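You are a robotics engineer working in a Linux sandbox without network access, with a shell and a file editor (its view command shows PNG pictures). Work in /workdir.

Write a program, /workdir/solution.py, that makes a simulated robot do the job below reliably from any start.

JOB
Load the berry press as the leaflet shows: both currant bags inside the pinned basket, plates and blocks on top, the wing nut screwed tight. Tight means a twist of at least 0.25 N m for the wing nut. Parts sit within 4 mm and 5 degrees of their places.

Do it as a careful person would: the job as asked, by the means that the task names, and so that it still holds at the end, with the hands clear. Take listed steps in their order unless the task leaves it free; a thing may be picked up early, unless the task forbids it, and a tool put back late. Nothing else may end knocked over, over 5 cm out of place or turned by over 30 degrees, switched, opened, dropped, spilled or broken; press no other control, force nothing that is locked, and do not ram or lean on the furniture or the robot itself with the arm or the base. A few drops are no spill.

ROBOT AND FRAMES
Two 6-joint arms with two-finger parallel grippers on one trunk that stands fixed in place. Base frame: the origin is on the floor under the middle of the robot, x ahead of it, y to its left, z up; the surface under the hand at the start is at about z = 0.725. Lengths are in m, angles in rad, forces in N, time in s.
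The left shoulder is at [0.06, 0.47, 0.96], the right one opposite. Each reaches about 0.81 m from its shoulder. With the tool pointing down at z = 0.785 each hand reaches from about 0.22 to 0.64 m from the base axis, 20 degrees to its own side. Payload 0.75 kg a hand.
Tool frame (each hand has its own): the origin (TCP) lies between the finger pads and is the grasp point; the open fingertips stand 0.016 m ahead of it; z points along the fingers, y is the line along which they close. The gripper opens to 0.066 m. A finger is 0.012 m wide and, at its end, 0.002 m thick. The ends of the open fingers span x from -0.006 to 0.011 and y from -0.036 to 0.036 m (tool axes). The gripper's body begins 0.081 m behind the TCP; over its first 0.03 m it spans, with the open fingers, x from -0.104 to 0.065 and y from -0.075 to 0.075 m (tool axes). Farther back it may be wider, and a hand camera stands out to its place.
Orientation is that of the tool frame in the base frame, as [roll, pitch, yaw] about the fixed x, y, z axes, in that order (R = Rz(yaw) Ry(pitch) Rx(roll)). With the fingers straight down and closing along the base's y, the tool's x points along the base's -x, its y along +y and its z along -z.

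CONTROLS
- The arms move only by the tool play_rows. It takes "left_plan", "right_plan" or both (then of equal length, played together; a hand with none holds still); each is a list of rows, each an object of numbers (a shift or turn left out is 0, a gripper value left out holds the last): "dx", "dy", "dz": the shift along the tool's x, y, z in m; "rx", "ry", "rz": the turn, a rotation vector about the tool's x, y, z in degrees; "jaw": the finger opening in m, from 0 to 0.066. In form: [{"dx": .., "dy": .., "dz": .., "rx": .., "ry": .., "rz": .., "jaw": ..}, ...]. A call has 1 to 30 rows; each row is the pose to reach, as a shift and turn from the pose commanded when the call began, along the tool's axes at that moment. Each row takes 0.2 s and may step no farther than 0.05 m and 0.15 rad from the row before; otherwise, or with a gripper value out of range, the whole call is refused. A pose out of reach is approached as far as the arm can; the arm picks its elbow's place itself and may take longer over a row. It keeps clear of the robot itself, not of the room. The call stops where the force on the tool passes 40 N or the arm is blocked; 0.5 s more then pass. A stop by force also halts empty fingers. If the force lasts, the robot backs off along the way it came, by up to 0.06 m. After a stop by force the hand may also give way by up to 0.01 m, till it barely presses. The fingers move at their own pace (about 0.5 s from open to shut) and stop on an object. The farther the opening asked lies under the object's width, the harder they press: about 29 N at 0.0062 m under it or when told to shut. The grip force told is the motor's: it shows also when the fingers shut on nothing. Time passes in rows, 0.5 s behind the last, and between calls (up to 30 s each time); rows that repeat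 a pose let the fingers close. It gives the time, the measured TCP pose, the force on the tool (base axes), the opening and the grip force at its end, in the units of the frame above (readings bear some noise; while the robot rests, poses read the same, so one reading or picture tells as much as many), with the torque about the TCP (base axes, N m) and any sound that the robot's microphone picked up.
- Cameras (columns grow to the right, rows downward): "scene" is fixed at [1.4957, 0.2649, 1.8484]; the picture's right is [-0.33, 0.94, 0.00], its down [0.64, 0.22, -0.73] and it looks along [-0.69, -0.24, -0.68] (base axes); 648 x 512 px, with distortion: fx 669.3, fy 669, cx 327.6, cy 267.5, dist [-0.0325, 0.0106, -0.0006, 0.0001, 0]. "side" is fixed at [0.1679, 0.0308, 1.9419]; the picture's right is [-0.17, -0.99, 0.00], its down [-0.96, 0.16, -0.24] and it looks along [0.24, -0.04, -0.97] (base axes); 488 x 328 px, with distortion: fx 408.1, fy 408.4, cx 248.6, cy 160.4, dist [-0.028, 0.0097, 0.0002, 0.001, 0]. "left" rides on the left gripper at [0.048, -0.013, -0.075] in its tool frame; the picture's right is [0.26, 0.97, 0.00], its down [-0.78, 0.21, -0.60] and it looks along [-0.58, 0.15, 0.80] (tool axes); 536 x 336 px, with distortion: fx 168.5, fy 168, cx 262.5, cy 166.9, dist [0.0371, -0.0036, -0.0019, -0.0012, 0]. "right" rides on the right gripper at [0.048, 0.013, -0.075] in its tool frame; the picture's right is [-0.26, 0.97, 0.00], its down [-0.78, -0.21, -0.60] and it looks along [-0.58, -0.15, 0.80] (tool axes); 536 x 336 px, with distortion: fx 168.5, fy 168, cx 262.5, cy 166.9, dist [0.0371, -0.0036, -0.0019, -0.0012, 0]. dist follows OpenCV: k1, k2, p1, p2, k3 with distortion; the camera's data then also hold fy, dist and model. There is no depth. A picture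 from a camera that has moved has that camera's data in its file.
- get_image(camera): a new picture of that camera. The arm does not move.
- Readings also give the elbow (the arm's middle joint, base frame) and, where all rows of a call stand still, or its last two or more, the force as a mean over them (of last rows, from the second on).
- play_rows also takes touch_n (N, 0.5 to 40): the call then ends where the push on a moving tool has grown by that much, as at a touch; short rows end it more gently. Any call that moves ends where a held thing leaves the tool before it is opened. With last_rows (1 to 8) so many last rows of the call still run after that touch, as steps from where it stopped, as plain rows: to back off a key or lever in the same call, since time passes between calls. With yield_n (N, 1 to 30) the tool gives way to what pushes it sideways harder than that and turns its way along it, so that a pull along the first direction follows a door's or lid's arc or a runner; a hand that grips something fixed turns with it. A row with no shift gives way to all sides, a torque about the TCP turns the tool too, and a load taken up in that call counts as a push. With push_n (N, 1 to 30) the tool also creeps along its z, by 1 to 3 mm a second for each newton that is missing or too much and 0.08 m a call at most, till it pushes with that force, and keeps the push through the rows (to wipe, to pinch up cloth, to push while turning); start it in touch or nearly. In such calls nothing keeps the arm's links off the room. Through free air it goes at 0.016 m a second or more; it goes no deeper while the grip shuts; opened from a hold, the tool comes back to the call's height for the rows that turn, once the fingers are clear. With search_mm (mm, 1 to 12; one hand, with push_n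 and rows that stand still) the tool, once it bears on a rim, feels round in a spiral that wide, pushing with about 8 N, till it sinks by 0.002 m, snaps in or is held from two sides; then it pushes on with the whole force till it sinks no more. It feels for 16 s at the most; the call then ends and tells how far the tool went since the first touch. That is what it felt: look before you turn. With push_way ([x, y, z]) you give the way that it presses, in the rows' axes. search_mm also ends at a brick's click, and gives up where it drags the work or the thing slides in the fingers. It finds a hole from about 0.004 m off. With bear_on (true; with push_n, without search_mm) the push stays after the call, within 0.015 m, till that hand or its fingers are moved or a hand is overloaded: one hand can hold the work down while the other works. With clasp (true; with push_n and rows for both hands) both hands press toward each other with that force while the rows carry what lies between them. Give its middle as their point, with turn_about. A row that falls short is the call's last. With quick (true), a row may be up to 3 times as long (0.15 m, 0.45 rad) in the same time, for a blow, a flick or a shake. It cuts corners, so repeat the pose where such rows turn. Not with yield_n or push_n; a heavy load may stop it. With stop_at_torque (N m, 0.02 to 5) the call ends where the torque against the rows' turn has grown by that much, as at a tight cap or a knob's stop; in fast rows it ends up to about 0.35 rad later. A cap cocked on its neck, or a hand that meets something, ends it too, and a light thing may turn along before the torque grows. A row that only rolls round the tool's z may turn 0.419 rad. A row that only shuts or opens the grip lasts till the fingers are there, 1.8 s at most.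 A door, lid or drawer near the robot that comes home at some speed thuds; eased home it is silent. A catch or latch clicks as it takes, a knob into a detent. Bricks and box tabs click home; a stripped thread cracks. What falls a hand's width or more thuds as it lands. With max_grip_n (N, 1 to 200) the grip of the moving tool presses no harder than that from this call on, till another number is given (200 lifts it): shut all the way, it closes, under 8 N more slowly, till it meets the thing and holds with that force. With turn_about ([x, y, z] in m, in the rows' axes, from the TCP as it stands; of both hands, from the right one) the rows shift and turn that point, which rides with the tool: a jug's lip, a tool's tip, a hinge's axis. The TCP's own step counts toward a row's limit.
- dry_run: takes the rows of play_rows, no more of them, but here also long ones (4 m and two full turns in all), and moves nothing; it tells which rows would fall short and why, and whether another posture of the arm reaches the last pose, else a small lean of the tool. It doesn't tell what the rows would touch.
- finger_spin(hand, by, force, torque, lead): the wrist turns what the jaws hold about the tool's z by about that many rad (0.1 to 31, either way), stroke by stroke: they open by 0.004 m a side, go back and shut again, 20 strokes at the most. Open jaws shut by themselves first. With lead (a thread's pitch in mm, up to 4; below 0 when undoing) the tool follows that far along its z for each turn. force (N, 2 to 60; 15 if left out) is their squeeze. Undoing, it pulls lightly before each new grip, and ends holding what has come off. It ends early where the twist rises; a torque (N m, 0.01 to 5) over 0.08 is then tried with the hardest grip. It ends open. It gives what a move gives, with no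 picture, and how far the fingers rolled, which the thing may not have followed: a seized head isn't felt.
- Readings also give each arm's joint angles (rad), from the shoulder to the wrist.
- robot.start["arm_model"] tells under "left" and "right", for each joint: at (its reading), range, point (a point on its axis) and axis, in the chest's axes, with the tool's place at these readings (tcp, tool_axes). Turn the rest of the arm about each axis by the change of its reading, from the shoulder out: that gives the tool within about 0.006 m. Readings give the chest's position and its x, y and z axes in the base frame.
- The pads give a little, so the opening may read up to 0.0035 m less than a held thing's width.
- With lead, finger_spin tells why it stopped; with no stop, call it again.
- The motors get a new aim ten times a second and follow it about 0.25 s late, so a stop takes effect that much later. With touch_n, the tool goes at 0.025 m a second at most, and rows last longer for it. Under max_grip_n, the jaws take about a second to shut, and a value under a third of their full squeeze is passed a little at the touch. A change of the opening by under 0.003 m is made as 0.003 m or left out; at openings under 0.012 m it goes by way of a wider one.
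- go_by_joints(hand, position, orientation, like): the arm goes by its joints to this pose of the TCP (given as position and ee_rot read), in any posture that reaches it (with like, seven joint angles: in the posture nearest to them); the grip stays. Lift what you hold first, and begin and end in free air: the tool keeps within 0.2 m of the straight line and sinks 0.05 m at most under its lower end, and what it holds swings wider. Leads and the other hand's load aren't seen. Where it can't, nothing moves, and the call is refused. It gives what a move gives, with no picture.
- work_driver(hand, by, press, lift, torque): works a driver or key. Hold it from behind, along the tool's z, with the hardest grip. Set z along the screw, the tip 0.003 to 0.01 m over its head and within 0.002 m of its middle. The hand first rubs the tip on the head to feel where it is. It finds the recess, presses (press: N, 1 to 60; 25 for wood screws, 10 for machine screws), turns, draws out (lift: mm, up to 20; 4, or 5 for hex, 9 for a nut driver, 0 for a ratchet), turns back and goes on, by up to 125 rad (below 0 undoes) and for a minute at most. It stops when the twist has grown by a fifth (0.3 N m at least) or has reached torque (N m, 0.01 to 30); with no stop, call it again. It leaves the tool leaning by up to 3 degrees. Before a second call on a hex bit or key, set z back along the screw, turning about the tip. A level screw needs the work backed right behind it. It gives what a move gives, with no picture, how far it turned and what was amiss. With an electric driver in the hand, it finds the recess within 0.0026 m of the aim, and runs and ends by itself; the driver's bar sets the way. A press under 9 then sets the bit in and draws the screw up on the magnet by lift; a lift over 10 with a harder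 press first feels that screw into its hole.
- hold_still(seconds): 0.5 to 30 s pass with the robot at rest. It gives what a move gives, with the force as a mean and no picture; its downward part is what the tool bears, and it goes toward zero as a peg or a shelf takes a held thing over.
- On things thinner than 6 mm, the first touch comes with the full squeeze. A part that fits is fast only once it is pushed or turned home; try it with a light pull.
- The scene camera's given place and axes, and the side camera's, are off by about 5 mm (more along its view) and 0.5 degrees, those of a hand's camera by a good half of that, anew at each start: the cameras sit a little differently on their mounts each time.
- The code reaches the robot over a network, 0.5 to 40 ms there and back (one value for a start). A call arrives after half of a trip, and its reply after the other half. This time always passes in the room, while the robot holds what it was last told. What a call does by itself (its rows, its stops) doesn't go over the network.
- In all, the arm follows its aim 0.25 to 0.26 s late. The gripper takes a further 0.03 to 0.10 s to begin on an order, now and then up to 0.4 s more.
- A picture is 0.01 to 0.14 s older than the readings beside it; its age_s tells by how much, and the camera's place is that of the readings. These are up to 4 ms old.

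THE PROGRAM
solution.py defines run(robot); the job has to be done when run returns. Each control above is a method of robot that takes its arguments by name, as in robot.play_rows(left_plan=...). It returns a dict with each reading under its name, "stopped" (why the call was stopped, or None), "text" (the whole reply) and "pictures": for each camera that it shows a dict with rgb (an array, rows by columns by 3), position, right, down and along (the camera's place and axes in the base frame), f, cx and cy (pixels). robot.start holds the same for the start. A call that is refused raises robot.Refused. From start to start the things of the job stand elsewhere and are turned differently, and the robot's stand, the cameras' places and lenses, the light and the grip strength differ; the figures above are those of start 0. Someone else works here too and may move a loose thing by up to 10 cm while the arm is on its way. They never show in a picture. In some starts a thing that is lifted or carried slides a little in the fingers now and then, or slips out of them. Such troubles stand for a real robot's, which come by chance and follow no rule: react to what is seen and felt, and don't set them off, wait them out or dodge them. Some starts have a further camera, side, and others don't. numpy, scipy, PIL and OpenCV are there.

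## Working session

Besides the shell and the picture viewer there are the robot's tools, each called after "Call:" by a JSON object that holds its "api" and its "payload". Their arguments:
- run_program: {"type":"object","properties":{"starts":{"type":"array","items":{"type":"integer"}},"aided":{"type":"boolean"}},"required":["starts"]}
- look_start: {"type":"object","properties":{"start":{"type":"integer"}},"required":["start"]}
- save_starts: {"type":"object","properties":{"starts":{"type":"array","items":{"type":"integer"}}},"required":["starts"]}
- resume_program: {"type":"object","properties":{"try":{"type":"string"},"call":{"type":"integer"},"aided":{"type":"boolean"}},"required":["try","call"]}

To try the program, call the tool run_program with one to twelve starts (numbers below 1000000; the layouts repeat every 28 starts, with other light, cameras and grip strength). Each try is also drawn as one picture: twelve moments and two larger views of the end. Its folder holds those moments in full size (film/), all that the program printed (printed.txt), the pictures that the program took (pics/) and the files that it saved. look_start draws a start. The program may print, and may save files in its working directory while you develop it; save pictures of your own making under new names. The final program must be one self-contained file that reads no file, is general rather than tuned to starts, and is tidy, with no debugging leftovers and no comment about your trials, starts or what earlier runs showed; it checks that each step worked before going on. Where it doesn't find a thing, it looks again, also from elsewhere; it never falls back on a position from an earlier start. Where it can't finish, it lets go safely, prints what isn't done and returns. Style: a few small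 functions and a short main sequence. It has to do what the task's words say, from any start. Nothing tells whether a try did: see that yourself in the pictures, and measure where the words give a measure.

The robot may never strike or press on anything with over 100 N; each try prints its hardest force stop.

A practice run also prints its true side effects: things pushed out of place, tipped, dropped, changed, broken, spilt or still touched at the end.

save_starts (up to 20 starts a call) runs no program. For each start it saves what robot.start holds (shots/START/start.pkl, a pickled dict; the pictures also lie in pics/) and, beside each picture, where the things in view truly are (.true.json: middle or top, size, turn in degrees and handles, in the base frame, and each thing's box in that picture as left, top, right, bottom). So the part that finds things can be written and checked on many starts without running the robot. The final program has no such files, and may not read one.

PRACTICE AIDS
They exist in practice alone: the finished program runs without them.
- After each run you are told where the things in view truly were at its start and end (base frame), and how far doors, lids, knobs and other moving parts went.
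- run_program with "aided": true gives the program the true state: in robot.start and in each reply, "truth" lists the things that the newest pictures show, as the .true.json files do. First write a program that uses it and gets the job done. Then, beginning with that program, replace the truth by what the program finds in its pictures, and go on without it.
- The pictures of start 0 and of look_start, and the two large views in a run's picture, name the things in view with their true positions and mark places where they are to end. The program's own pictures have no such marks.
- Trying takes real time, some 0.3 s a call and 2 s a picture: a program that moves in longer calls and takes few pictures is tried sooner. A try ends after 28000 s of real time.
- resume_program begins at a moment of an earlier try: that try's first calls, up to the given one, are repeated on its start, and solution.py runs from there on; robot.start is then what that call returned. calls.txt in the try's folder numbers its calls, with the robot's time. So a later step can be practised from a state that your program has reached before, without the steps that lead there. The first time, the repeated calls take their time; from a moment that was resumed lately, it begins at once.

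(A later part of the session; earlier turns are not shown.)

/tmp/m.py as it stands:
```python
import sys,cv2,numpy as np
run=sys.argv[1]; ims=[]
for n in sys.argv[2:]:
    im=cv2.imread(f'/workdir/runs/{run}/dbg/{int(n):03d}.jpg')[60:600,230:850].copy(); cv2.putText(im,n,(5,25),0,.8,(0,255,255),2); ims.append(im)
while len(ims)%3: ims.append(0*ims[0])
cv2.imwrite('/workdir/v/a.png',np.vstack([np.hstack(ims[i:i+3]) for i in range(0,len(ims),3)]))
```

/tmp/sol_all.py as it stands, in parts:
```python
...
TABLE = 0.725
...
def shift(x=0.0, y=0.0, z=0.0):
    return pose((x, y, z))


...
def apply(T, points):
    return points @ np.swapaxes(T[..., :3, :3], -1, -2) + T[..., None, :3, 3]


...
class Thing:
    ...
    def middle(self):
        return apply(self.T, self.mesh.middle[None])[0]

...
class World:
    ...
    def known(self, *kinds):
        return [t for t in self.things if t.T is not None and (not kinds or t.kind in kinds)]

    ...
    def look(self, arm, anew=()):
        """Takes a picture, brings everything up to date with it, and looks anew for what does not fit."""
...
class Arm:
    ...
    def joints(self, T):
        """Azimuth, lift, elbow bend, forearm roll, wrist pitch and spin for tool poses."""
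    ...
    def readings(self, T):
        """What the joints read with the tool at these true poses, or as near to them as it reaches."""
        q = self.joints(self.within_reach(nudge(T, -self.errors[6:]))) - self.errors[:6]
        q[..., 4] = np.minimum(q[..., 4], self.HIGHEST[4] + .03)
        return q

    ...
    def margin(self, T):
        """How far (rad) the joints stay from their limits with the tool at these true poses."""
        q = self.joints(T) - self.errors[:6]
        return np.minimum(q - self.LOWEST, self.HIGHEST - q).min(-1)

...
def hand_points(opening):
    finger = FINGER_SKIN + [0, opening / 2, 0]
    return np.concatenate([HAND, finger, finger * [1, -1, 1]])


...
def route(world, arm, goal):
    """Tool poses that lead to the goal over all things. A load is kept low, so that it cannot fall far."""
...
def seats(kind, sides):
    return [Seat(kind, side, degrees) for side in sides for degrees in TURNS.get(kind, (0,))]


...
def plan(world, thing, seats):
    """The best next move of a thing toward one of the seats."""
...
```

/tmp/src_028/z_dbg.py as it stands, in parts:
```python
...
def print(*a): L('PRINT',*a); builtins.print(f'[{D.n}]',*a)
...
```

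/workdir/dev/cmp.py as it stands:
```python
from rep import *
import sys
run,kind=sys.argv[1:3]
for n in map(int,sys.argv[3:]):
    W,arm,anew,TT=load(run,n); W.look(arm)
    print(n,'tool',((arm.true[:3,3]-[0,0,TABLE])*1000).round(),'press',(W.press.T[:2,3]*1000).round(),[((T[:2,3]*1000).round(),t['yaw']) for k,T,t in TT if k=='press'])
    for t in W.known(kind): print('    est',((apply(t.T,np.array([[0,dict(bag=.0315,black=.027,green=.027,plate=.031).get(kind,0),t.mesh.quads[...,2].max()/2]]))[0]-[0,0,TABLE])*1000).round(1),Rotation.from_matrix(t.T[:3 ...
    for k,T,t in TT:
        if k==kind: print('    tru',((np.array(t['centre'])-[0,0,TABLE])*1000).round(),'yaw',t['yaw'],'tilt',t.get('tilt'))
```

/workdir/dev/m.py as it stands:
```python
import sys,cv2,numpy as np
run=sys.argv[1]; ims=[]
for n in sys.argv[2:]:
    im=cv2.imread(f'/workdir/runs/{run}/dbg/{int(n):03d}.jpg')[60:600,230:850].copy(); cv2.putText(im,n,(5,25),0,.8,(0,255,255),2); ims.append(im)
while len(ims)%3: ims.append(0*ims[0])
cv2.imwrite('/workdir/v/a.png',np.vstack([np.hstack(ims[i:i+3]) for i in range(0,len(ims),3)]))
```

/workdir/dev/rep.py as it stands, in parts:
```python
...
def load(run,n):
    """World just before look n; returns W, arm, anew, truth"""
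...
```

```bash
cd /workdir; cat > dev/t_184.py <<'E'
from rep import *
W,arm,anew,TT=load('028_start184',123); v=W.look(arm,anew)
pins=[t for t in W.known('pin')]; thing=min(pins,key=lambda t:norm(t.middle[:2]-[.412,.183]))
m=plan(W,thing,seats('pin',[0,1])); print(m.cost,m.where[:3,3],m.seat)
W,arm,anew,TT=load('028_start184',126); v=W.look(arm)
goal=shift(z=.03)@m.where@inv(arm.in_hand); print(goal,arm.margin(goal))
P=np.array(route(W,arm,goal)); Q=arm.readings(P)
for p,q in zip(P,Q): print((p[:3,3]*1000).round(),q.round(2),arm.margin(p).round(2))
W2,a2,_,_=load('028_start184',127); print(a2.read, a2.joints(a2.read))
E
./py dev/t_184.py; ls runs/028_start184/film
```

```text
2.9065018640472973 [0.43 0.21 0.73] None
[[ 0.85  0.5   0.15  0.47]
 [ 0.49 -0.86  0.1   0.24]
 [ 0.18 -0.01 -0.98  0.77]
 [ 0.    0.    0.    1.  ]] 0.5735732194672096
[415. 167. 782.] [-0.64  0.78  1.5  -0.24  0.76 -2.12] 0.52
[415. 167. 801.] [-0.64  0.82  1.5  -0.23  0.8  -2.13] 0.56
[415. 167. 810.] [-0.64  0.84  1.49 -0.22  0.83 -2.14] 0.58
[415. 167. 810.] [-0.64  0.84  1.49 -0.22  0.83 -2.14] 0.58
[415. 167. 810.] [-0.64  0.84  1.49 -0.22  0.83 -2.13] 0.58
[416. 168. 810.] [-0.64  0.84  1.49 -0.22  0.83 -2.11] 0.58
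[416. 168. 810.] [-0.64  0.84  1.49 -0.22  0.83 -2.09] 0.58
[416. 168. 811.] [-0.63  0.84  1.49 -0.21  0.83 -2.06] 0.59
[417. 169. 811.] [-0.63  0.84  1.49 -0.21  0.83 -2.03] 0.59
[417. 170. 811.] [-0.63  0.84  1.49 -0.21  0.83 -1.99] 0.59
[418. 170. 811.] [-0.63  0.84  1.49 -0.2   0.83 -1.94] 0.59
[418. 171. 811.] [-0.63  0.84  1.49 -0.2   0.84 -1.89] 0.59
[419. 172. 810.] [-0.63  0.84  1.49 -0.19  0.84 -1.83] 0.59
[419. 173. 809.] [-0.63  0.84  1.49 -0.19  0.83 -1.77] 0.59
[420. 175. 808.] [-0.63  0.84  1.49 -0.18  0.83 -1.7 ] 0.59
[421. 176. 805.] [-0.63  0.83  1.49 -0.17  0.83 -1.63] 0.58
[422. 177. 801.] [-0.63  0.82  1.49 -0.17  0.82 -1.55] 0.58
[423. 179. 797.] [-0.63  0.81  1.49 -0.16  0.81 -1.47] 0.57
[424. 180. 794.] [-0.62  0.81  1.49 -0.15  0.81 -1.39] 0.56
[425. 182. 795.] [-0.62  0.81  1.49 -0.14  0.81 -1.3 ] 0.57
[426. 183. 795.] [-0.62  0.81  1.49 -0.13  0.81 -1.2 ] 0.57
[427. 185. 796.] [-0.62  0.81  1.49 -0.12  0.82 -1.1 ] 0.57
[428. 187. 797.] [-0.62  0.81  1.49 -0.11  0.82 -1.01] 0.58
[429. 189. 799.] [-0.62  0.82  1.48 -0.1   0.83 -0.9 ] 0.58
[431. 190. 800.] [-0.62  0.82  1.48 -0.09  0.83 -0.8 ] 0.59
[432. 192. 801.] [-0.61  0.82  1.48 -0.08  0.84 -0.69] 0.59
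[433. 194. 800.] [-0.61  0.82  1.48 -0.07  0.84 -0.58] 0.59
[435. 196. 798.] [-0.61  0.81  1.48 -0.06  0.84 -0.47] 0.59
[436. 198. 794.] [-0.61  0.8   1.48 -0.05  0.83 -0.36] 0.58
[438. 200. 788.] [-0.61  0.79  1.48 -0.03  0.82 -0.25] 0.57
[439. 202. 781.] [-0.61  0.77  1.48 -0.02  0.8  -0.13] 0.56
[440. 204. 772.] [-0.6   0.76  1.48 -0.01  0.78 -0.02] 0.54
[442. 206. 772.] [-0.6   0.75  1.48  0.    0.78  0.09] 0.54
[443. 208. 772.] [-0.6   0.75  1.48  0.01  0.79  0.2 ] 0.54
[445. 210. 780.] [-0.6   0.77  1.48  0.03  0.81  0.31] 0.56
[446. 212. 789.] [-0.6   0.79  1.47  0.04  0.83  0.42] 0.59
[448. 214. 796.] [-0.6   0.8   1.47  0.05  0.85  0.53] 0.6
[449. 216. 801.] [-0.59  0.81  1.46  0.06  0.86  0.63] 0.62
[450. 218. 805.] [-0.59  0.82  1.46  0.06  0.87  0.74] 0.63
[452. 220. 807.] [-0.59  0.82  1.46  0.07  0.88  0.84] 0.64
[453. 221. 809.] [-0.59  0.83  1.46  0.08  0.89  0.93] 0.64
[454. 223. 811.] [-0.59  0.83  1.46  0.09  0.89  1.03] 0.65
[455. 225. 813.] [-0.59  0.83  1.45  0.1   0.9   1.12] 0.65
[456. 226. 813.] [-0.59  0.83  1.45  0.11  0.9   1.2 ] 0.66
[458. 228. 812.] [-0.58  0.83  1.45  0.12  0.9   1.28] 0.65
[459. 229. 810.] [-0.58  0.82  1.45  0.13  0.9   1.36] 0.65
[460. 230. 808.] [-0.58  0.82  1.45  0.13  0.89  1.43] 0.65
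[461. 232. 805.] [-0.58  0.81  1.45  0.14  0.88  1.5 ] 0.64
[461. 233. 801.] [-0.58  0.8   1.45  0.15  0.88  1.56] 0.63
[462. 234. 798.] [-0.58  0.8   1.46  0.16  0.87  1.62] 0.62
[463. 235. 794.] [-0.58  0.79  1.46  0.17  0.86  1.67] 0.62
[464. 236. 790.] [-0.58  0.78  1.46  0.17  0.85  1.72] 0.61
[464. 236. 787.] [-0.58  0.77  1.46  0.18  0.85  1.76] 0.6
[465. 237. 784.] [-0.58  0.77  1.46  0.18  0.84  1.79] 0.6
[465. 238. 783.] [-0.58  0.76  1.46  0.19  0.84  1.82] 0.59
[466. 238. 782.] [-0.58  0.76  1.46  0.19  0.84  1.84] 0.59
[466. 238. 781.] [-0.58  0.76  1.46  0.19  0.83  1.86] 0.59
[466. 238. 780.] [-0.58  0.76  1.46  0.19  0.83  1.87] 0.59
[466. 239. 780.] [-0.58  0.76  1.46  0.19  0.83  1.87] 0.59
[466. 239. 777.] [-0.58  0.75  1.46  0.2   0.83  1.87] 0.58
[466. 239. 774.] [-0.58  0.74  1.46  0.2   0.82  1.87] 0.57
[[-0.04  1.   -0.04  0.41]
 [ 0.98  0.04  0.17  0.27]
 [ 0.17 -0.03 -0.98  0.77]
 [ 0.    0.    0.    1.  ]] [-0.59  0.81  1.58  0.15  0.93  0.84]
00_0s.png
01_46s.png
02_76s.png
03_108s.png
04_148s.png
05_198s.png
06_250s.png
07_311s.png
08_392s.png
09_510s.png
10_632s.png
11_759s.png
```

```bash
cd /workdir; ./py dev/cmp.py 028_start189 green 88 89 90 91 92 93 94 95 96 97 | grep -v est; awk '$2>=88 && $2<=97' runs/028_start189/forces.txt | tr '\n' ';'; python dev/m.py 028_start189 89 91 92 93 95 96; grep -n "SOUND" runs/028_start189/log.txt
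```

```text
88 tool [383.  -5. 246.] press [401. -37.] [(array([406., -37.]), -88.0)]
    tru [377. -38.  84.] yaw 92.0 tilt 0
89 tool [345. 118. 167.] press [401. -37.] [(array([406., -37.]), -88.0)]
    tru [377. -38.  84.] yaw 92.0 tilt 0
90 tool [335. 118.  70.] press [401. -37.] [(array([406., -37.]), -88.0)]
    tru [377. -38.  84.] yaw 92.0 tilt 0
91 tool [336. 118.  38.] press [401. -37.] [(array([406., -37.]), -88.0)]
    tru [377. -38.  84.] yaw 92.0 tilt 0
92 tool [338. 117.  47.] press [401. -38.] [(array([406., -37.]), -88.0)]
    tru [377. -38.  84.] yaw 92.0 tilt 0
93 tool [407. 147.  50.] press [401. -38.] [(array([406., -37.]), -88.0)]
    tru [347. -41.  96.] yaw 83.0 tilt 35
94 tool [407. 148.  30.] press [401. -38.] [(array([406., -37.]), -88.0)]
    tru [347. -41.  96.] yaw 83.0 tilt 35
95 tool [407. 148.  20.] press [401. -38.] [(array([406., -37.]), -88.0)]
    tru [346. -42.  96.] yaw 82.0 tilt 36
96 tool [406. 146.  67.] press [401. -38.] [(array([406., -37.]), -88.0)]
    tru [346. -42.  96.] yaw 82.0 tilt 37
97 tool [377. -14. 246.] press [401. -37.] [(array([406., -37.]), -88.0)]
    tru [346. -42.  96.] yaw 82.0 tilt 37
212 88 [1 1 3];214 89 [ 2 -2  3];216 90 [-4  6  4];218 91 [-4  5  4];219 91 [-4  4  3];220 91 [ 0  1 -7];222 92 [-6  6  2];223 92 [-7  6  2];225 93 [ 1 -1  3];227 94 [0 2 7];229 95 [0 1 4];230 95 [ 1 -1 -5];232 96 [ 2 -5  3];233 96 [1 0 4];235 97 [-5  7 -2];
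```

View /workdir/v/a.png

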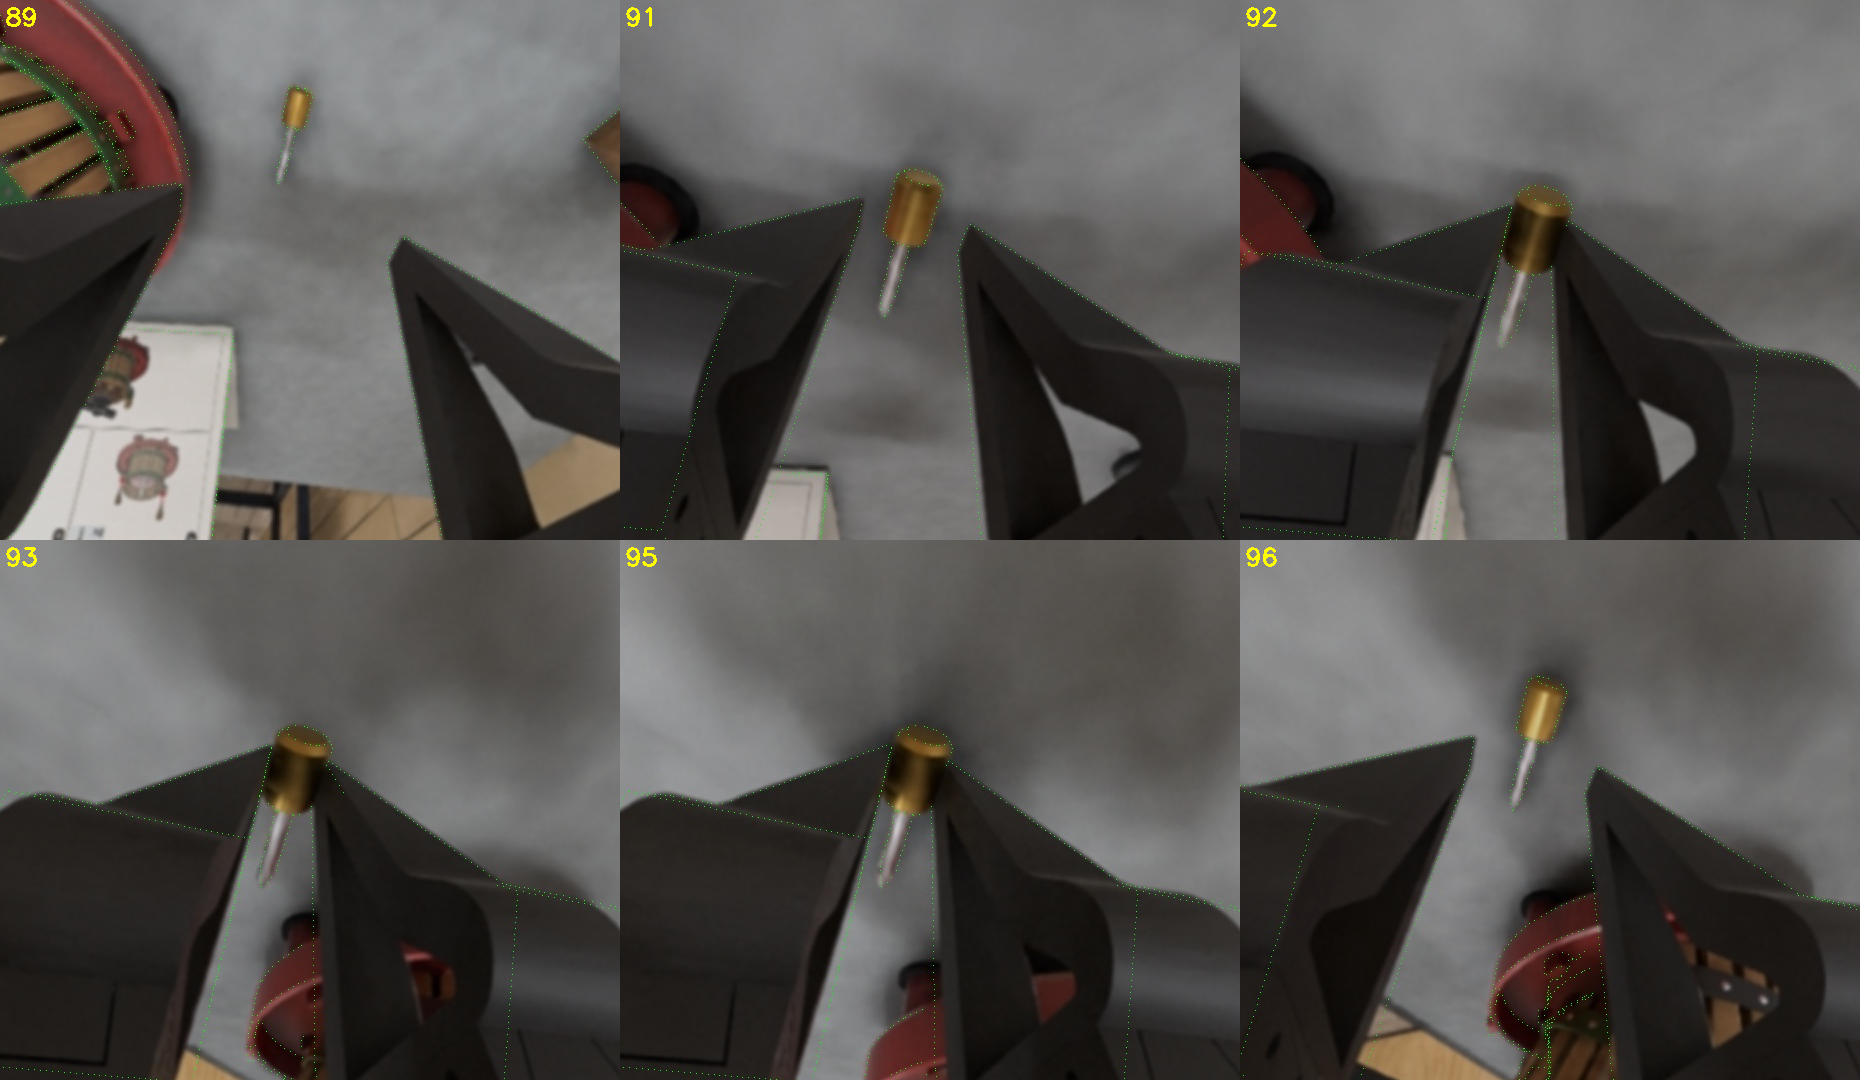

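```bash
cd /workdir; cat > dev/t_189.py <<'E'
from rep import *
W,arm,anew,TT=load('028_start189',92); v=W.look(arm)
W2,a2,_,_=load('028_start189',93); goal=a2.true
P=np.array(route(W,arm,goal)); Q=arm.readings(P)
pts=np.concatenate([apply(t.T,t.mesh.cloud) for t in W.placed.values()]); tree=cKDTree(pts); H=hand_points(.015)
for p,q in list(zip(P,Q))[::2]:
    d,i=tree.query(apply(p,H)); k=d.argmin()
    print(((p[:3,3]-[0,0,TABLE])*1000).round(),q.round(2),round(d[k]*1000),(H[k]*1000).round(),((pts[i[k]]-[0,0,TABLE])*1000).round())
print(len(P))
E
./py dev/t_189.py; sed -n '219,226p' runs/028_start189/calls.txt;  sed -n '289,296p' runs/028_start184/calls.txt
```

```text
[338. 117.  54.] [-0.92  0.77  1.48  0.04  0.83 -0.88] 11 [-41. -79. -75.] [389.  39. 128.]
[338. 117.  94.] [-0.92  0.85  1.46  0.04  0.93 -0.88] 13 [-41. -79. -65.] [390.  39. 153.]
[338. 117. 118.] [-0.92  0.89  1.44  0.04  0.99 -0.89] 31 [-41. -79. -65.] [391.  39. 155.]
[339. 117. 118.] [-0.92  0.89  1.44  0.04  0.99 -0.86] 32 [-41. -79. -65.] [391.  39. 155.]
[341. 118. 118.] [-0.91  0.89  1.43  0.04  0.99 -0.8 ] 33 [-41. -79. -65.] [391.  39. 155.]
[344. 119. 118.] [-0.91  0.89  1.43  0.04  0.99 -0.7 ] 35 [-41. -68. -65.] [391.  39. 155.]
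[347. 120. 117.] [-0.9   0.88  1.42  0.04  1.   -0.57] 38 [-41. -68. -65.] [391.  39. 155.]
[352. 122. 116.] [-0.89  0.87  1.41  0.04  1.   -0.41] 40 [-41. -56. -65.] [390.  42. 153.]
[358. 124. 109.] [-0.88  0.86  1.41  0.04  0.99 -0.22] 40 [-41. -45. -65.] [392.  45. 153.]
[364. 126.  99.] [-0.86  0.83  1.4   0.04  0.96 -0.01] 28 [-86. -27. -85.] [403.  41. 155.]
[370. 129.  99.] [-0.85  0.82  1.39  0.04  0.97  0.21] 28 [-97. -16. -85.] [403.  39. 155.]
[376. 131.  99.] [-0.84  0.82  1.38  0.04  0.98  0.43] 28 [-97.  -5. -85.] [403.  39. 155.]
[382. 134.  99.] [-0.82  0.81  1.37  0.04  0.99  0.65] 29 [-97.  -5. -85.] [391.  39. 155.]
[388. 137.  99.] [-0.81  0.8   1.35  0.04  0.99  0.86] 28 [-97.  16. -85.] [397.  39. 155.]
[394. 140.  99.] [-0.8   0.8   1.34  0.04  1.    1.05] 28 [-97.  27. -85.] [397.  39. 155.]
[398. 142.  99.] [-0.79  0.79  1.33  0.04  1.    1.21] 29 [-97.  27. -85.] [391.  39. 155.]
[402. 144.  99.] [-0.78  0.79  1.33  0.04  1.01  1.35] 33 [-97.  27. -85.] [391.  39. 155.]
[405. 146.  98.] [-0.77  0.78  1.32  0.04  1.01  1.45] 36 [-86.  27. -85.] [395.  44. 155.]
[407. 147.  98.] [-0.77  0.78  1.32  0.04  1.01  1.51] 39 [-86.  27. -85.] [392.  45. 153.]
[407. 147.  98.] [-0.77  0.78  1.32  0.04  1.01  1.53] 40 [-86.  27. -85.] [392.  45. 153.]
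[407. 147.  73.] [-0.77  0.74  1.33  0.04  0.95  1.53] 27 [-86.  27. -85.] [392.  45. 153.]
[407. 147.  49.] [-0.77  0.69  1.34  0.04  0.9   1.53] 25 [-119.   27.  -85.] [362.  15. 133.]
43
219 535.0 s play_rows
220 536.6 s play_rows
221 536.6 s get_image
222 543.8 s play_rows
223 545.5 s play_rows
224 545.6 s get_image
225 547.6 s play_rows
226 547.6 s get_image
289 692.2 s play_rows
290 692.3 s get_image
291 696.3 s play_rows
292 697.5 s play_rows
293 698.2 s go_by_joints
294 701.0 s play_rows
295 702.1 s play_rows
296 702.9 s go_by_joints
```

```bash
cd /workdir; W=200 ./lg 028_start185 32 46 full; ./py dev/cmp.py 028_start185 bag 35 36 37 38 39 40 41 42 43 44| cut -c1-120; cat dev/slips.py | head -30
```

```text
 32 r [392 -63 284] w66.0 pre:.54 bla:.56 bag:.70 bag:.60
>> orient c75 
 33 l [259 -52 250] w66.0 pre:.49 blo:.76
 press (-0.2 0.2 0.5 -0.0 0.0 0.2)
 34 r [ 463 -297 207] w66.0 bag:.60 pla:.74
>> take c83 bag right cost 1.8 seat (1, 0) contact [-18. 29.53 58. ] toolz [0.42, 0.03, -0.91] spare 0.016 rough False
 35 r [ 478 -292 117] w59.0 bag:.66
 36 r [ 478 -292 84] w59.0 bag:.64
 37 r [ 477 -292 88] w42.8 *bag:.60 hand (1.3 0.0 -1.8 0.0 -0.6 -0.0)
>> lower c91 
STOP play_rows stopped in row 14 (right hand): the held thing left the tool; the commanded pose is now the measured one
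PRINT Trying again: the right arm was stopped: stopped in row 14 (right hand): the held thing left the tool; the commanded pose is now the measured one
>> recover c93 
>> let_go c93 
>> install c95 
>> fetch_press c95 
 38 r [ 453 -212 202] w66.0 
 39 r [389 -62 284] w66.0 pre:.56 bla:.57 bag:.59
>> orient c99 
 40 l [252 -49 250] w66.0 pre:.60 blo:.75
 press (-0.3 -0.0 0.5 -0.0 0.0 0.1)
 41 r [ 455 -213 200] w66.0 
 42 r [ 501 -310 234] w66.0 pla:.63
 43 r [ 285 -334 207] w66.0 bag:.67 blo:.76
PRINT Trying again: the bag is not where it was
>> recover c110 
>> let_go c110 
>> install c112 
>> fetch_press c112 
 44 r [ 454 -212 199] w66.0 
 45 r [388 -61 285] w66.0 pre:.55 bla:.57 bag:.60
>> orient c116 
 46 l [253 -48 251] w66.0 pre:.60 blo:.75
 press (-0.1 -0.1 0.5 -0.0 -0.0 -0.0)
35 tool [ 478. -292.  117.] press [379. -61.] [(array([379., -61.]), -89.0)]
    est [ 453.7 -299.9   33.9] [   0.    0. -167.] 0.66 
    est [ 272.3 -330.7   34. ] [ 0.   0.  40.1] None 
    tru [ 272. -329.   36.] yaw 39.0 tilt 0
    tru [ 453. -300.   36.] yaw -167.0 tilt 0
36 tool [ 478. -292.   84.] press [379. -61.] [(array([379., -61.]), -89.0)]
    est [ 453.9 -299.9   33.9] [   0.     0.  -166.9] 0.64 
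    est [ 272.2 -330.7   34. ] [ 0.   0.  40.1] None 
    tru [ 272. -329.   36.] yaw 39.0 tilt 0
    tru [ 453. -300.   36.] yaw -167.0 tilt 0
37 tool [ 477. -292.   88.] press [379. -61.] [(array([379., -61.]), -89.0)]
    est [ 451.9 -301.    57.8] [   0.2    0.1 -167.1] 0.6 *
    est [ 272.1 -330.8   34. ] [ 0.   0.  40.1] None 
    tru [ 272. -329.   36.] yaw 39.0 tilt 0
    tru [ 451. -300.   60.] yaw -167.0 tilt 1
38 tool [ 453. -212.  202.] press [379. -61.] [(array([379., -61.]), -89.0)]
    est [ 272.2 -330.8   34. ] [ 0.   0.  40.1] None 
    tru [ 272. -329.   36.] yaw 39.0 tilt 0
    tru [ 498. -292.   23.] yaw 172.0 tilt 90
39 tool [389. -62. 284.] press [379. -61.] [(array([379., -61.]), -89.0)]
    est [ 272.2 -330.7   34. ] [ 0.   0.  40.1] 0.58 
    tru [ 272. -329.   36.] yaw 39.0 tilt 0
    tru [ 498. -292.   23.] yaw 172.0 tilt 90
40 tool [252. -49. 250.] press [379. -61.] [(array([379., -61.]), -89.0)]
    est [ 272.  -330.7   34. ] [ 0.   0.  40.1] 0.61 
    tru [ 272. -329.   36.] yaw 39.0 tilt 0
    tru [ 498. -292.   23.] yaw 172.0 tilt 90
41 tool [ 455. -213.  200.] press [379. -61.] [(array([379., -61.]), -89.0)]
    est [ 272.  -330.7   34. ] [-0.   0.  40.1] None 
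    tru [ 272. -329.   36.] yaw 39.0 tilt 0
    tru [ 498. -292.   23.] yaw 172.0 tilt 90
42 tool [ 501. -310.  234.] press [379. -61.] [(array([379., -61.]), -89.0)]
    est [ 272.  -330.7   34. ] [-0.   0.  40.1] None 
    tru [ 272. -329.   36.] yaw 39.0 tilt 0
    tru [ 498. -292.   23.] yaw 172.0 tilt 90
43 tool [ 285. -334.  207.] press [379. -61.] [(array([379., -61.]), -89.0)]
    est [ 271.8 -330.4   34. ] [ 0.  0. 40.] 0.67 
    tru [ 272. -329.   36.] yaw 39.0 tilt 0
    tru [ 498. -292.   23.] yaw 172.0 tilt 90
44 tool [ 454. -212.  199.] press [380. -61.] [(array([379., -61.]), -89.0)]
    est [ 271.6 -330.    34. ] [ 0.  -0.  39.4] None 
    tru [ 272. -329.   36.] yaw 39.0 tilt 0
    tru [ 498. -292.   23.] yaw 172.0 tilt 90
from rep import *
import re
for run in sorted(glob.glob('/workdir/runs/'+sys.argv[1])):
    if not os.path.exists(run+'/log.txt'): continue
    name=os.path.basename(run); n=0
    for l in open(run+'/log.txt'):
        if l.startswith('>> take'): kind=l.split()[3]; tk=l; k=0
        if m:=re.match(r' *(\d+) c\d+',l): n=int(m[1]); last=l
        if l.startswith('STOP') and 'left the tool' in l and kind!='press':
            W,arm,_,T0=load(name,n); W2,_,_,T1=load(name,n+1)
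            t=arm.load or min(W.known(kind),key=lambda t:norm(t.middle-arm.true[:3,3]))
            h=[x for x in W2.hints if x.kind==kind and x.weight==2]
            a=min([tt for k,T,tt in T0 if k==kind],key=lambda tt:norm(tt['centre']-t.middle))
            others=[tt['centre'] for k,T,tt in T0 if k==kind and tt is not a]
            b=[tt for k,T,tt in T1 if k==kind and all(norm(np.array(tt['centre'])-o)>.005 for o in others)]
            print(name[-3:],kind,n,re.search(r'row \d+',l)[0],'held',a['centre'],a.get('tilt'),'hint',h and h[-1].spot[:2].round(3),'then',[(x['centre'],x.get('tilt'),x['yaw']) for x in b], 'w',re.search(r'w[\d.]+',last)[0])
```

```bash
cd /workdir; W=200 ./lg 028_start191 116 128 full; awk '$2>=119 && $2<=122' runs/028_start191/forces.txt | tr '\n' ';'; echo; W=200 ./lg 028_start183 95 100 full; W=200 ./lg 028_start183 116 120 full;  W=200 ./lg 028_start186 112 118 full
```

```text
116 l [322 378 172] w65.3 hol:.73 pin:.63
>> take c288 pin left cost 3.6 seat None contact [ 0. 0. 51.] toolz [0.1, -0.99, -0.0] spare 0.016 rough True
117 l [318 379 69] w31.4 hol:.57 pin:.47
118 l [316 379 38] w31.4 pin:.40
119 l [318 379 50] w14.5 *pin:.34 hand (0.2 -0.1 2.1 -0.3 0.1 0.8)
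>> lower c299 
120 l [293 393 33] w14.5 *pin:.33 hand (0.2 -0.1 2.1 -0.3 0.1 0.8) goal (1.6 -0.9 11.8 -0.0 -0.3 0.3)
121 l [292 393 21] w14.5 *pin:.31 hand (0.2 -0.1 2.1 -0.3 0.1 0.8) goal (0.6 -0.2 0.0 0.0 -0.2 0.2)
>> let_go c303 
STOP play_rows stopped in row 1 (left hand): the force on the tool passed its limit at 54 N (the readings are from after the stop); the commanded pose is now the measured one
PRINT Trying again: the left arm was stopped: stopped in row 1 (left hand): the force on the tool passed its limit at 54 N (the readings are from after the stop); the commanded pose is now the measure
>> recover c305 
>> let_go c305 
STOP play_rows stopped in row 1 (left hand): the force on the tool passed its limit at 51 N (the readings are from after the stop); the commanded pose is now the measured one
PRINT Trying again: the left arm was stopped: stopped in row 1 (left hand): the force on the tool passed its limit at 51 N (the readings are from after the stop); the commanded pose is now the measure
>> recover c307 
>> let_go c307 
STOP play_rows stopped in row 1 (left hand): the force on the tool passed its limit at 52 N (the readings are from after the stop); the commanded pose is now the measured one
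PRINT Trying again: the left arm was stopped: stopped in row 1 (left hand): the force on the tool passed its limit at 52 N (the readings are from after the stop); the commanded pose is now the measure
>> recover c309 
>> let_go c309 
>> install c311 
>> correction c311 
122 l [383 40 246] w66.0 pre:.37 bla:.46 gre:.44 bag:.34 bag:.44 blo:.74 pin:.52
123 l [403 60 246] w66.0 pre:.30 bla:.35 gre:.31 bag:.48 bag:.38 pin:.57
 seat pin 1 .57 est(-77.2 1.2 93.3 -0.1 -1.1 80.4) true(-77.3 1.0 92.5 0.0 0.0 80.0) tilt 0
124 l [300 389 171] w66.0 hol:.76 pin:.63
>> take c319 pin left cost 1.9 seat (0, 180) contact [ 0. 0. 52.] toolz [-0.0, -0.8, -0.6] spare 0.016 rough False
125 l [294 403 64] w32.0 pin:.54
126 l [295 402 34] w32.0 pin:.49
127 l [295 403 46] w14.5 *pin:.35 hand (-0.6 0.9 2.6 0.1 0.3 -0.7)
>> gauge_pin c330 
128 l [389 -50 266] w14.2 pre:.34 *pin:.54 hand (-0.6 0.9 2.6 0.1 0.3 -0.7)
300 119 [1 0 4];302 120 [-1 -2 11];304 121 [ 2  0 -1];306 121 [ 5 -3  0];308 121 [ 1  0 -4];310 121 [-4  1 21];311 121 [ 0  0 -8];312 121 [-8 12 -3];314 122 [-2  2  0];315 122 [-3  3  0];
 95 l [440 -20 234] w65.8 pre:.35 bla:.38 bag:.43 bag:.45 pin:.45
 seat green 1 .29 est(-0.9 0.9 33.7 0.2 -0.0 179.6) true(-0.8 -0.9 34.5 -0.0 -0.0 -180.0) tilt 0
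 96 l [463 271 169] w65.8 hol:.74 pin:.58
>> take c233 pin left cost 2.1 seat (1, 260) contact [ 0. 0. 52.] toolz [-0.0, -0.91, -0.42] spare 0.016 rough False
 97 l [458 262 67] w31.9 pin:.52
 98 l [457 262 35] w31.9 pin:.43
PRINT Trying again: the fingers did not get round the pin
>> recover c238 
>> let_go c238 
>> install c242 
>> correction c242 
 99 l [435 -37 241] w65.6 pre:.36 bla:.39 gre:.47 bag:.48 bag:.41
100 l [439 -20 232] w65.6 pre:.35 bla:.39 bag:.46 bag:.46 pin:.35
 seat green 1 .24 est(-0.6 0.9 33.6 -0.1 -0.1 179.8) true(-0.8 -0.9 34.5 -0.0 -0.0 -180.0) tilt 0
116 l [439 -21 234] w65.6 pre:.35 bla:.40 bag:.47 bag:.43 pin:.22 pin:.41
 seat pin 1 .27 est(-76.0 -0.9 92.0 -1.5 -0.6 79.5) true(-77.9 0.1 92.5 0.0 0.0 81.0) tilt 0
117 l [463 267 170] w65.6 hol:.73 pin:.54
>> take c286 pin left cost 3.2 seat (0, 20) contact [ 0. 0. 52.] toolz [-0.0, -0.91, -0.42] spare 0.016 rough False
118 l [458 260 66] w31.7 pin:.52
119 l [457 262 33] w31.7 pin:.40
PRINT Trying again: the fingers did not get round the pin
>> recover c291 
>> let_go c291 
>> install c293 
>> correction c293 
120 l [437 -39 245] w66.0 pre:.36 bla:.41 gre:.45 bag:.46 bag:.42
112 l [412 60 203] w36.2 pin:.54
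>> install c272 
>> correction c272 
113 l [416 10 244] w65.9 pre:.35 bla:.44 gre:.44 bag:.51 bag:.49 pin:.56
114 l [383 6 247] w65.9 pre:.33 bla:.50 gre:.45 bag:.51 bag:.44 nut:.62 pin:.64
 seat pin 1 .41 est(-76.0 3.1 91.8 0.2 -1.8 100.3) true(-76.5 0.7 92.5 0.0 0.0 116.0) tilt 0
115 l [343 273 171] w65.9 hol:.74 pin:.55
>> take c279 pin left cost 5.9 seat None contact [ 0. 0. 51.] toolz [0.21, -0.92, -0.33] spare 0.008 rough True
116 l [325 266 67] w24.3 hol:.73 pin:.44
PRINT Trying again: the pin has shifted
>> recover c281 
>> let_go c281 
>> install c283 
>> correction c283 
117 l [417 10 244] w65.9 pre:.36 bla:.45 gre:.43 bag:.51 bag:.49 pin:.58
118 l [383 7 246] w65.9 pre:.35 bla:.51 gre:.43 bag:.51 bag:.42 nut:.61 pin:.65
 seat pin 1 .45 est(-76.2 3.1 92.0 0.3 -1.6 100.3) true(-76.5 0.7 92.5 0.0 0.0 116.0) tilt 0
```

```bash
cd /workdir; ./py dev/slips.py '02[1-8]_*' 2>&1 | cut -c1-220; ls -d runs/02[1-8]_* | wc -l
```

```text
116 pin 114 row 10 held [0.317, 0.273, 0.759] 90 hint [0.33 0.26] then [([0.12, 0.325, 0.008], 90, -114.0)] w w14.4
119 plate 115 row 3 held [0.221, -0.207, 0.742] 0 hint [ 0.22 -0.21] then [([0.221, -0.208, 0.742], 0, 86.0)] w w34.0
119 plate 119 row 3 held [0.221, -0.208, 0.742] 0 hint [ 0.22 -0.21] then [([0.221, -0.208, 0.742], 0, 86.0)] w w34.0
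132 pin 84 row 5 held [0.603, 0.169, 0.733] 90 hint [0.58 0.16] then [([0.61, 0.153, 0.733], 90, -79.0)] w w32.0
146 bag 60 row 5 held [0.52, -0.289, 0.761] 0 hint [ 0.52 -0.27] then [([0.522, -0.29, 0.761], 0, 109.0)] w w58.9
147 bag 29 row 10 held [0.543, -0.298, 0.783] 1 hint [ 0.51 -0.15] then [([0.522, -0.213, 0.761], 0, -74.0)] w w42.6
147 bag 48 row 10 held [0.423, -0.279, 0.789] 0 hint [ 0.42 -0.28] then [([0.427, -0.288, 0.761], 0, 84.0)] w w43.0
147 green 82 row 11 held [0.301, 0.183, 0.801] 1 hint [0.35 0.16] then [([0.382, 0.211, 0.762], 90, -98.0)] w w8.3
150 pin 103 row 5 held [0.572, 0.401, 0.733] 90 hint [0.58 0.43] then [([0.575, 0.402, 0.733], 90, 161.0)] w w31.8
144 pin 123 row 5 held [0.316, 0.272, 0.733] 90 hint [0.33 0.25] then [([0.314, 0.279, 0.733], 90, 45.0)] w w32.0
148 bag 40 row 10 held [0.615, -0.218, 0.781] 1 hint [ 0.5  -0.11] then [([0.545, -0.178, 0.761], 0, -141.0)] w w43.3
148 pin 122 row 5 held [0.312, 0.369, 0.733] 90 hint [0.32 0.4 ] then [([0.326, 0.368, 0.733], 90, 165.0)] w w31.9
162 bag 76 row 7 held [0.402, -0.051, 0.818] 1 hint [ 0.4  -0.06] then [([0.439, -0.081, 0.793], 67, -109.0)] w w43.2
165 plate 147 row 14 held [0.355, -0.364, 0.774] 1 hint [ 0.36 -0.33] then [([0.363, -0.344, 0.742], 0, 155.0)] w w12.9
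168 black 153 row 3 held [0.424, 0.023, 0.867] 62 hint [0.43 0.08] then [([0.582, -0.003, 0.763], 90, 5.0)] w w12.6
170 pin 115 row 5 held [0.472, 0.379, 0.733] 90 hint [0.45 0.38] then [([0.473, 0.376, 0.733], 90, -79.0)] w w31.9
178 bag 36 row 14 held [0.504, -0.236, 0.784] 0 hint [ 0.46 -0.1 ] then [([0.468, -0.124, 0.761], 0, -48.0)] w w43.2
180 block 177 row 14 held [0.388, -0.41, 0.767] 0 hint [ 0.44 -0.26] then [([0.437, -0.312, 0.737], 0, -5.0)] w w20.8
182 block 194 row 5 held [0.374, -0.181, 0.737] 0 hint [ 0.37 -0.19] then [([0.376, -0.181, 0.737], 0, 120.0)] w w38.2
185 bag 37 row 14 held [0.451, -0.3, 0.785] 1 hint [ 0.44 -0.21] then [([0.498, -0.292, 0.748], 90, 172.0)] w w42.8
186 plate 158 row 12 held [0.617, -0.388, 0.769] 0 hint [ 0.58 -0.26] then [([0.599, -0.307, 0.742], 0, 93.0)] w w13.0
81
```

```bash
cd /workdir; python dev/m.py 028_start185 37 38 42 43 46 48
```

```text
(no output)
```

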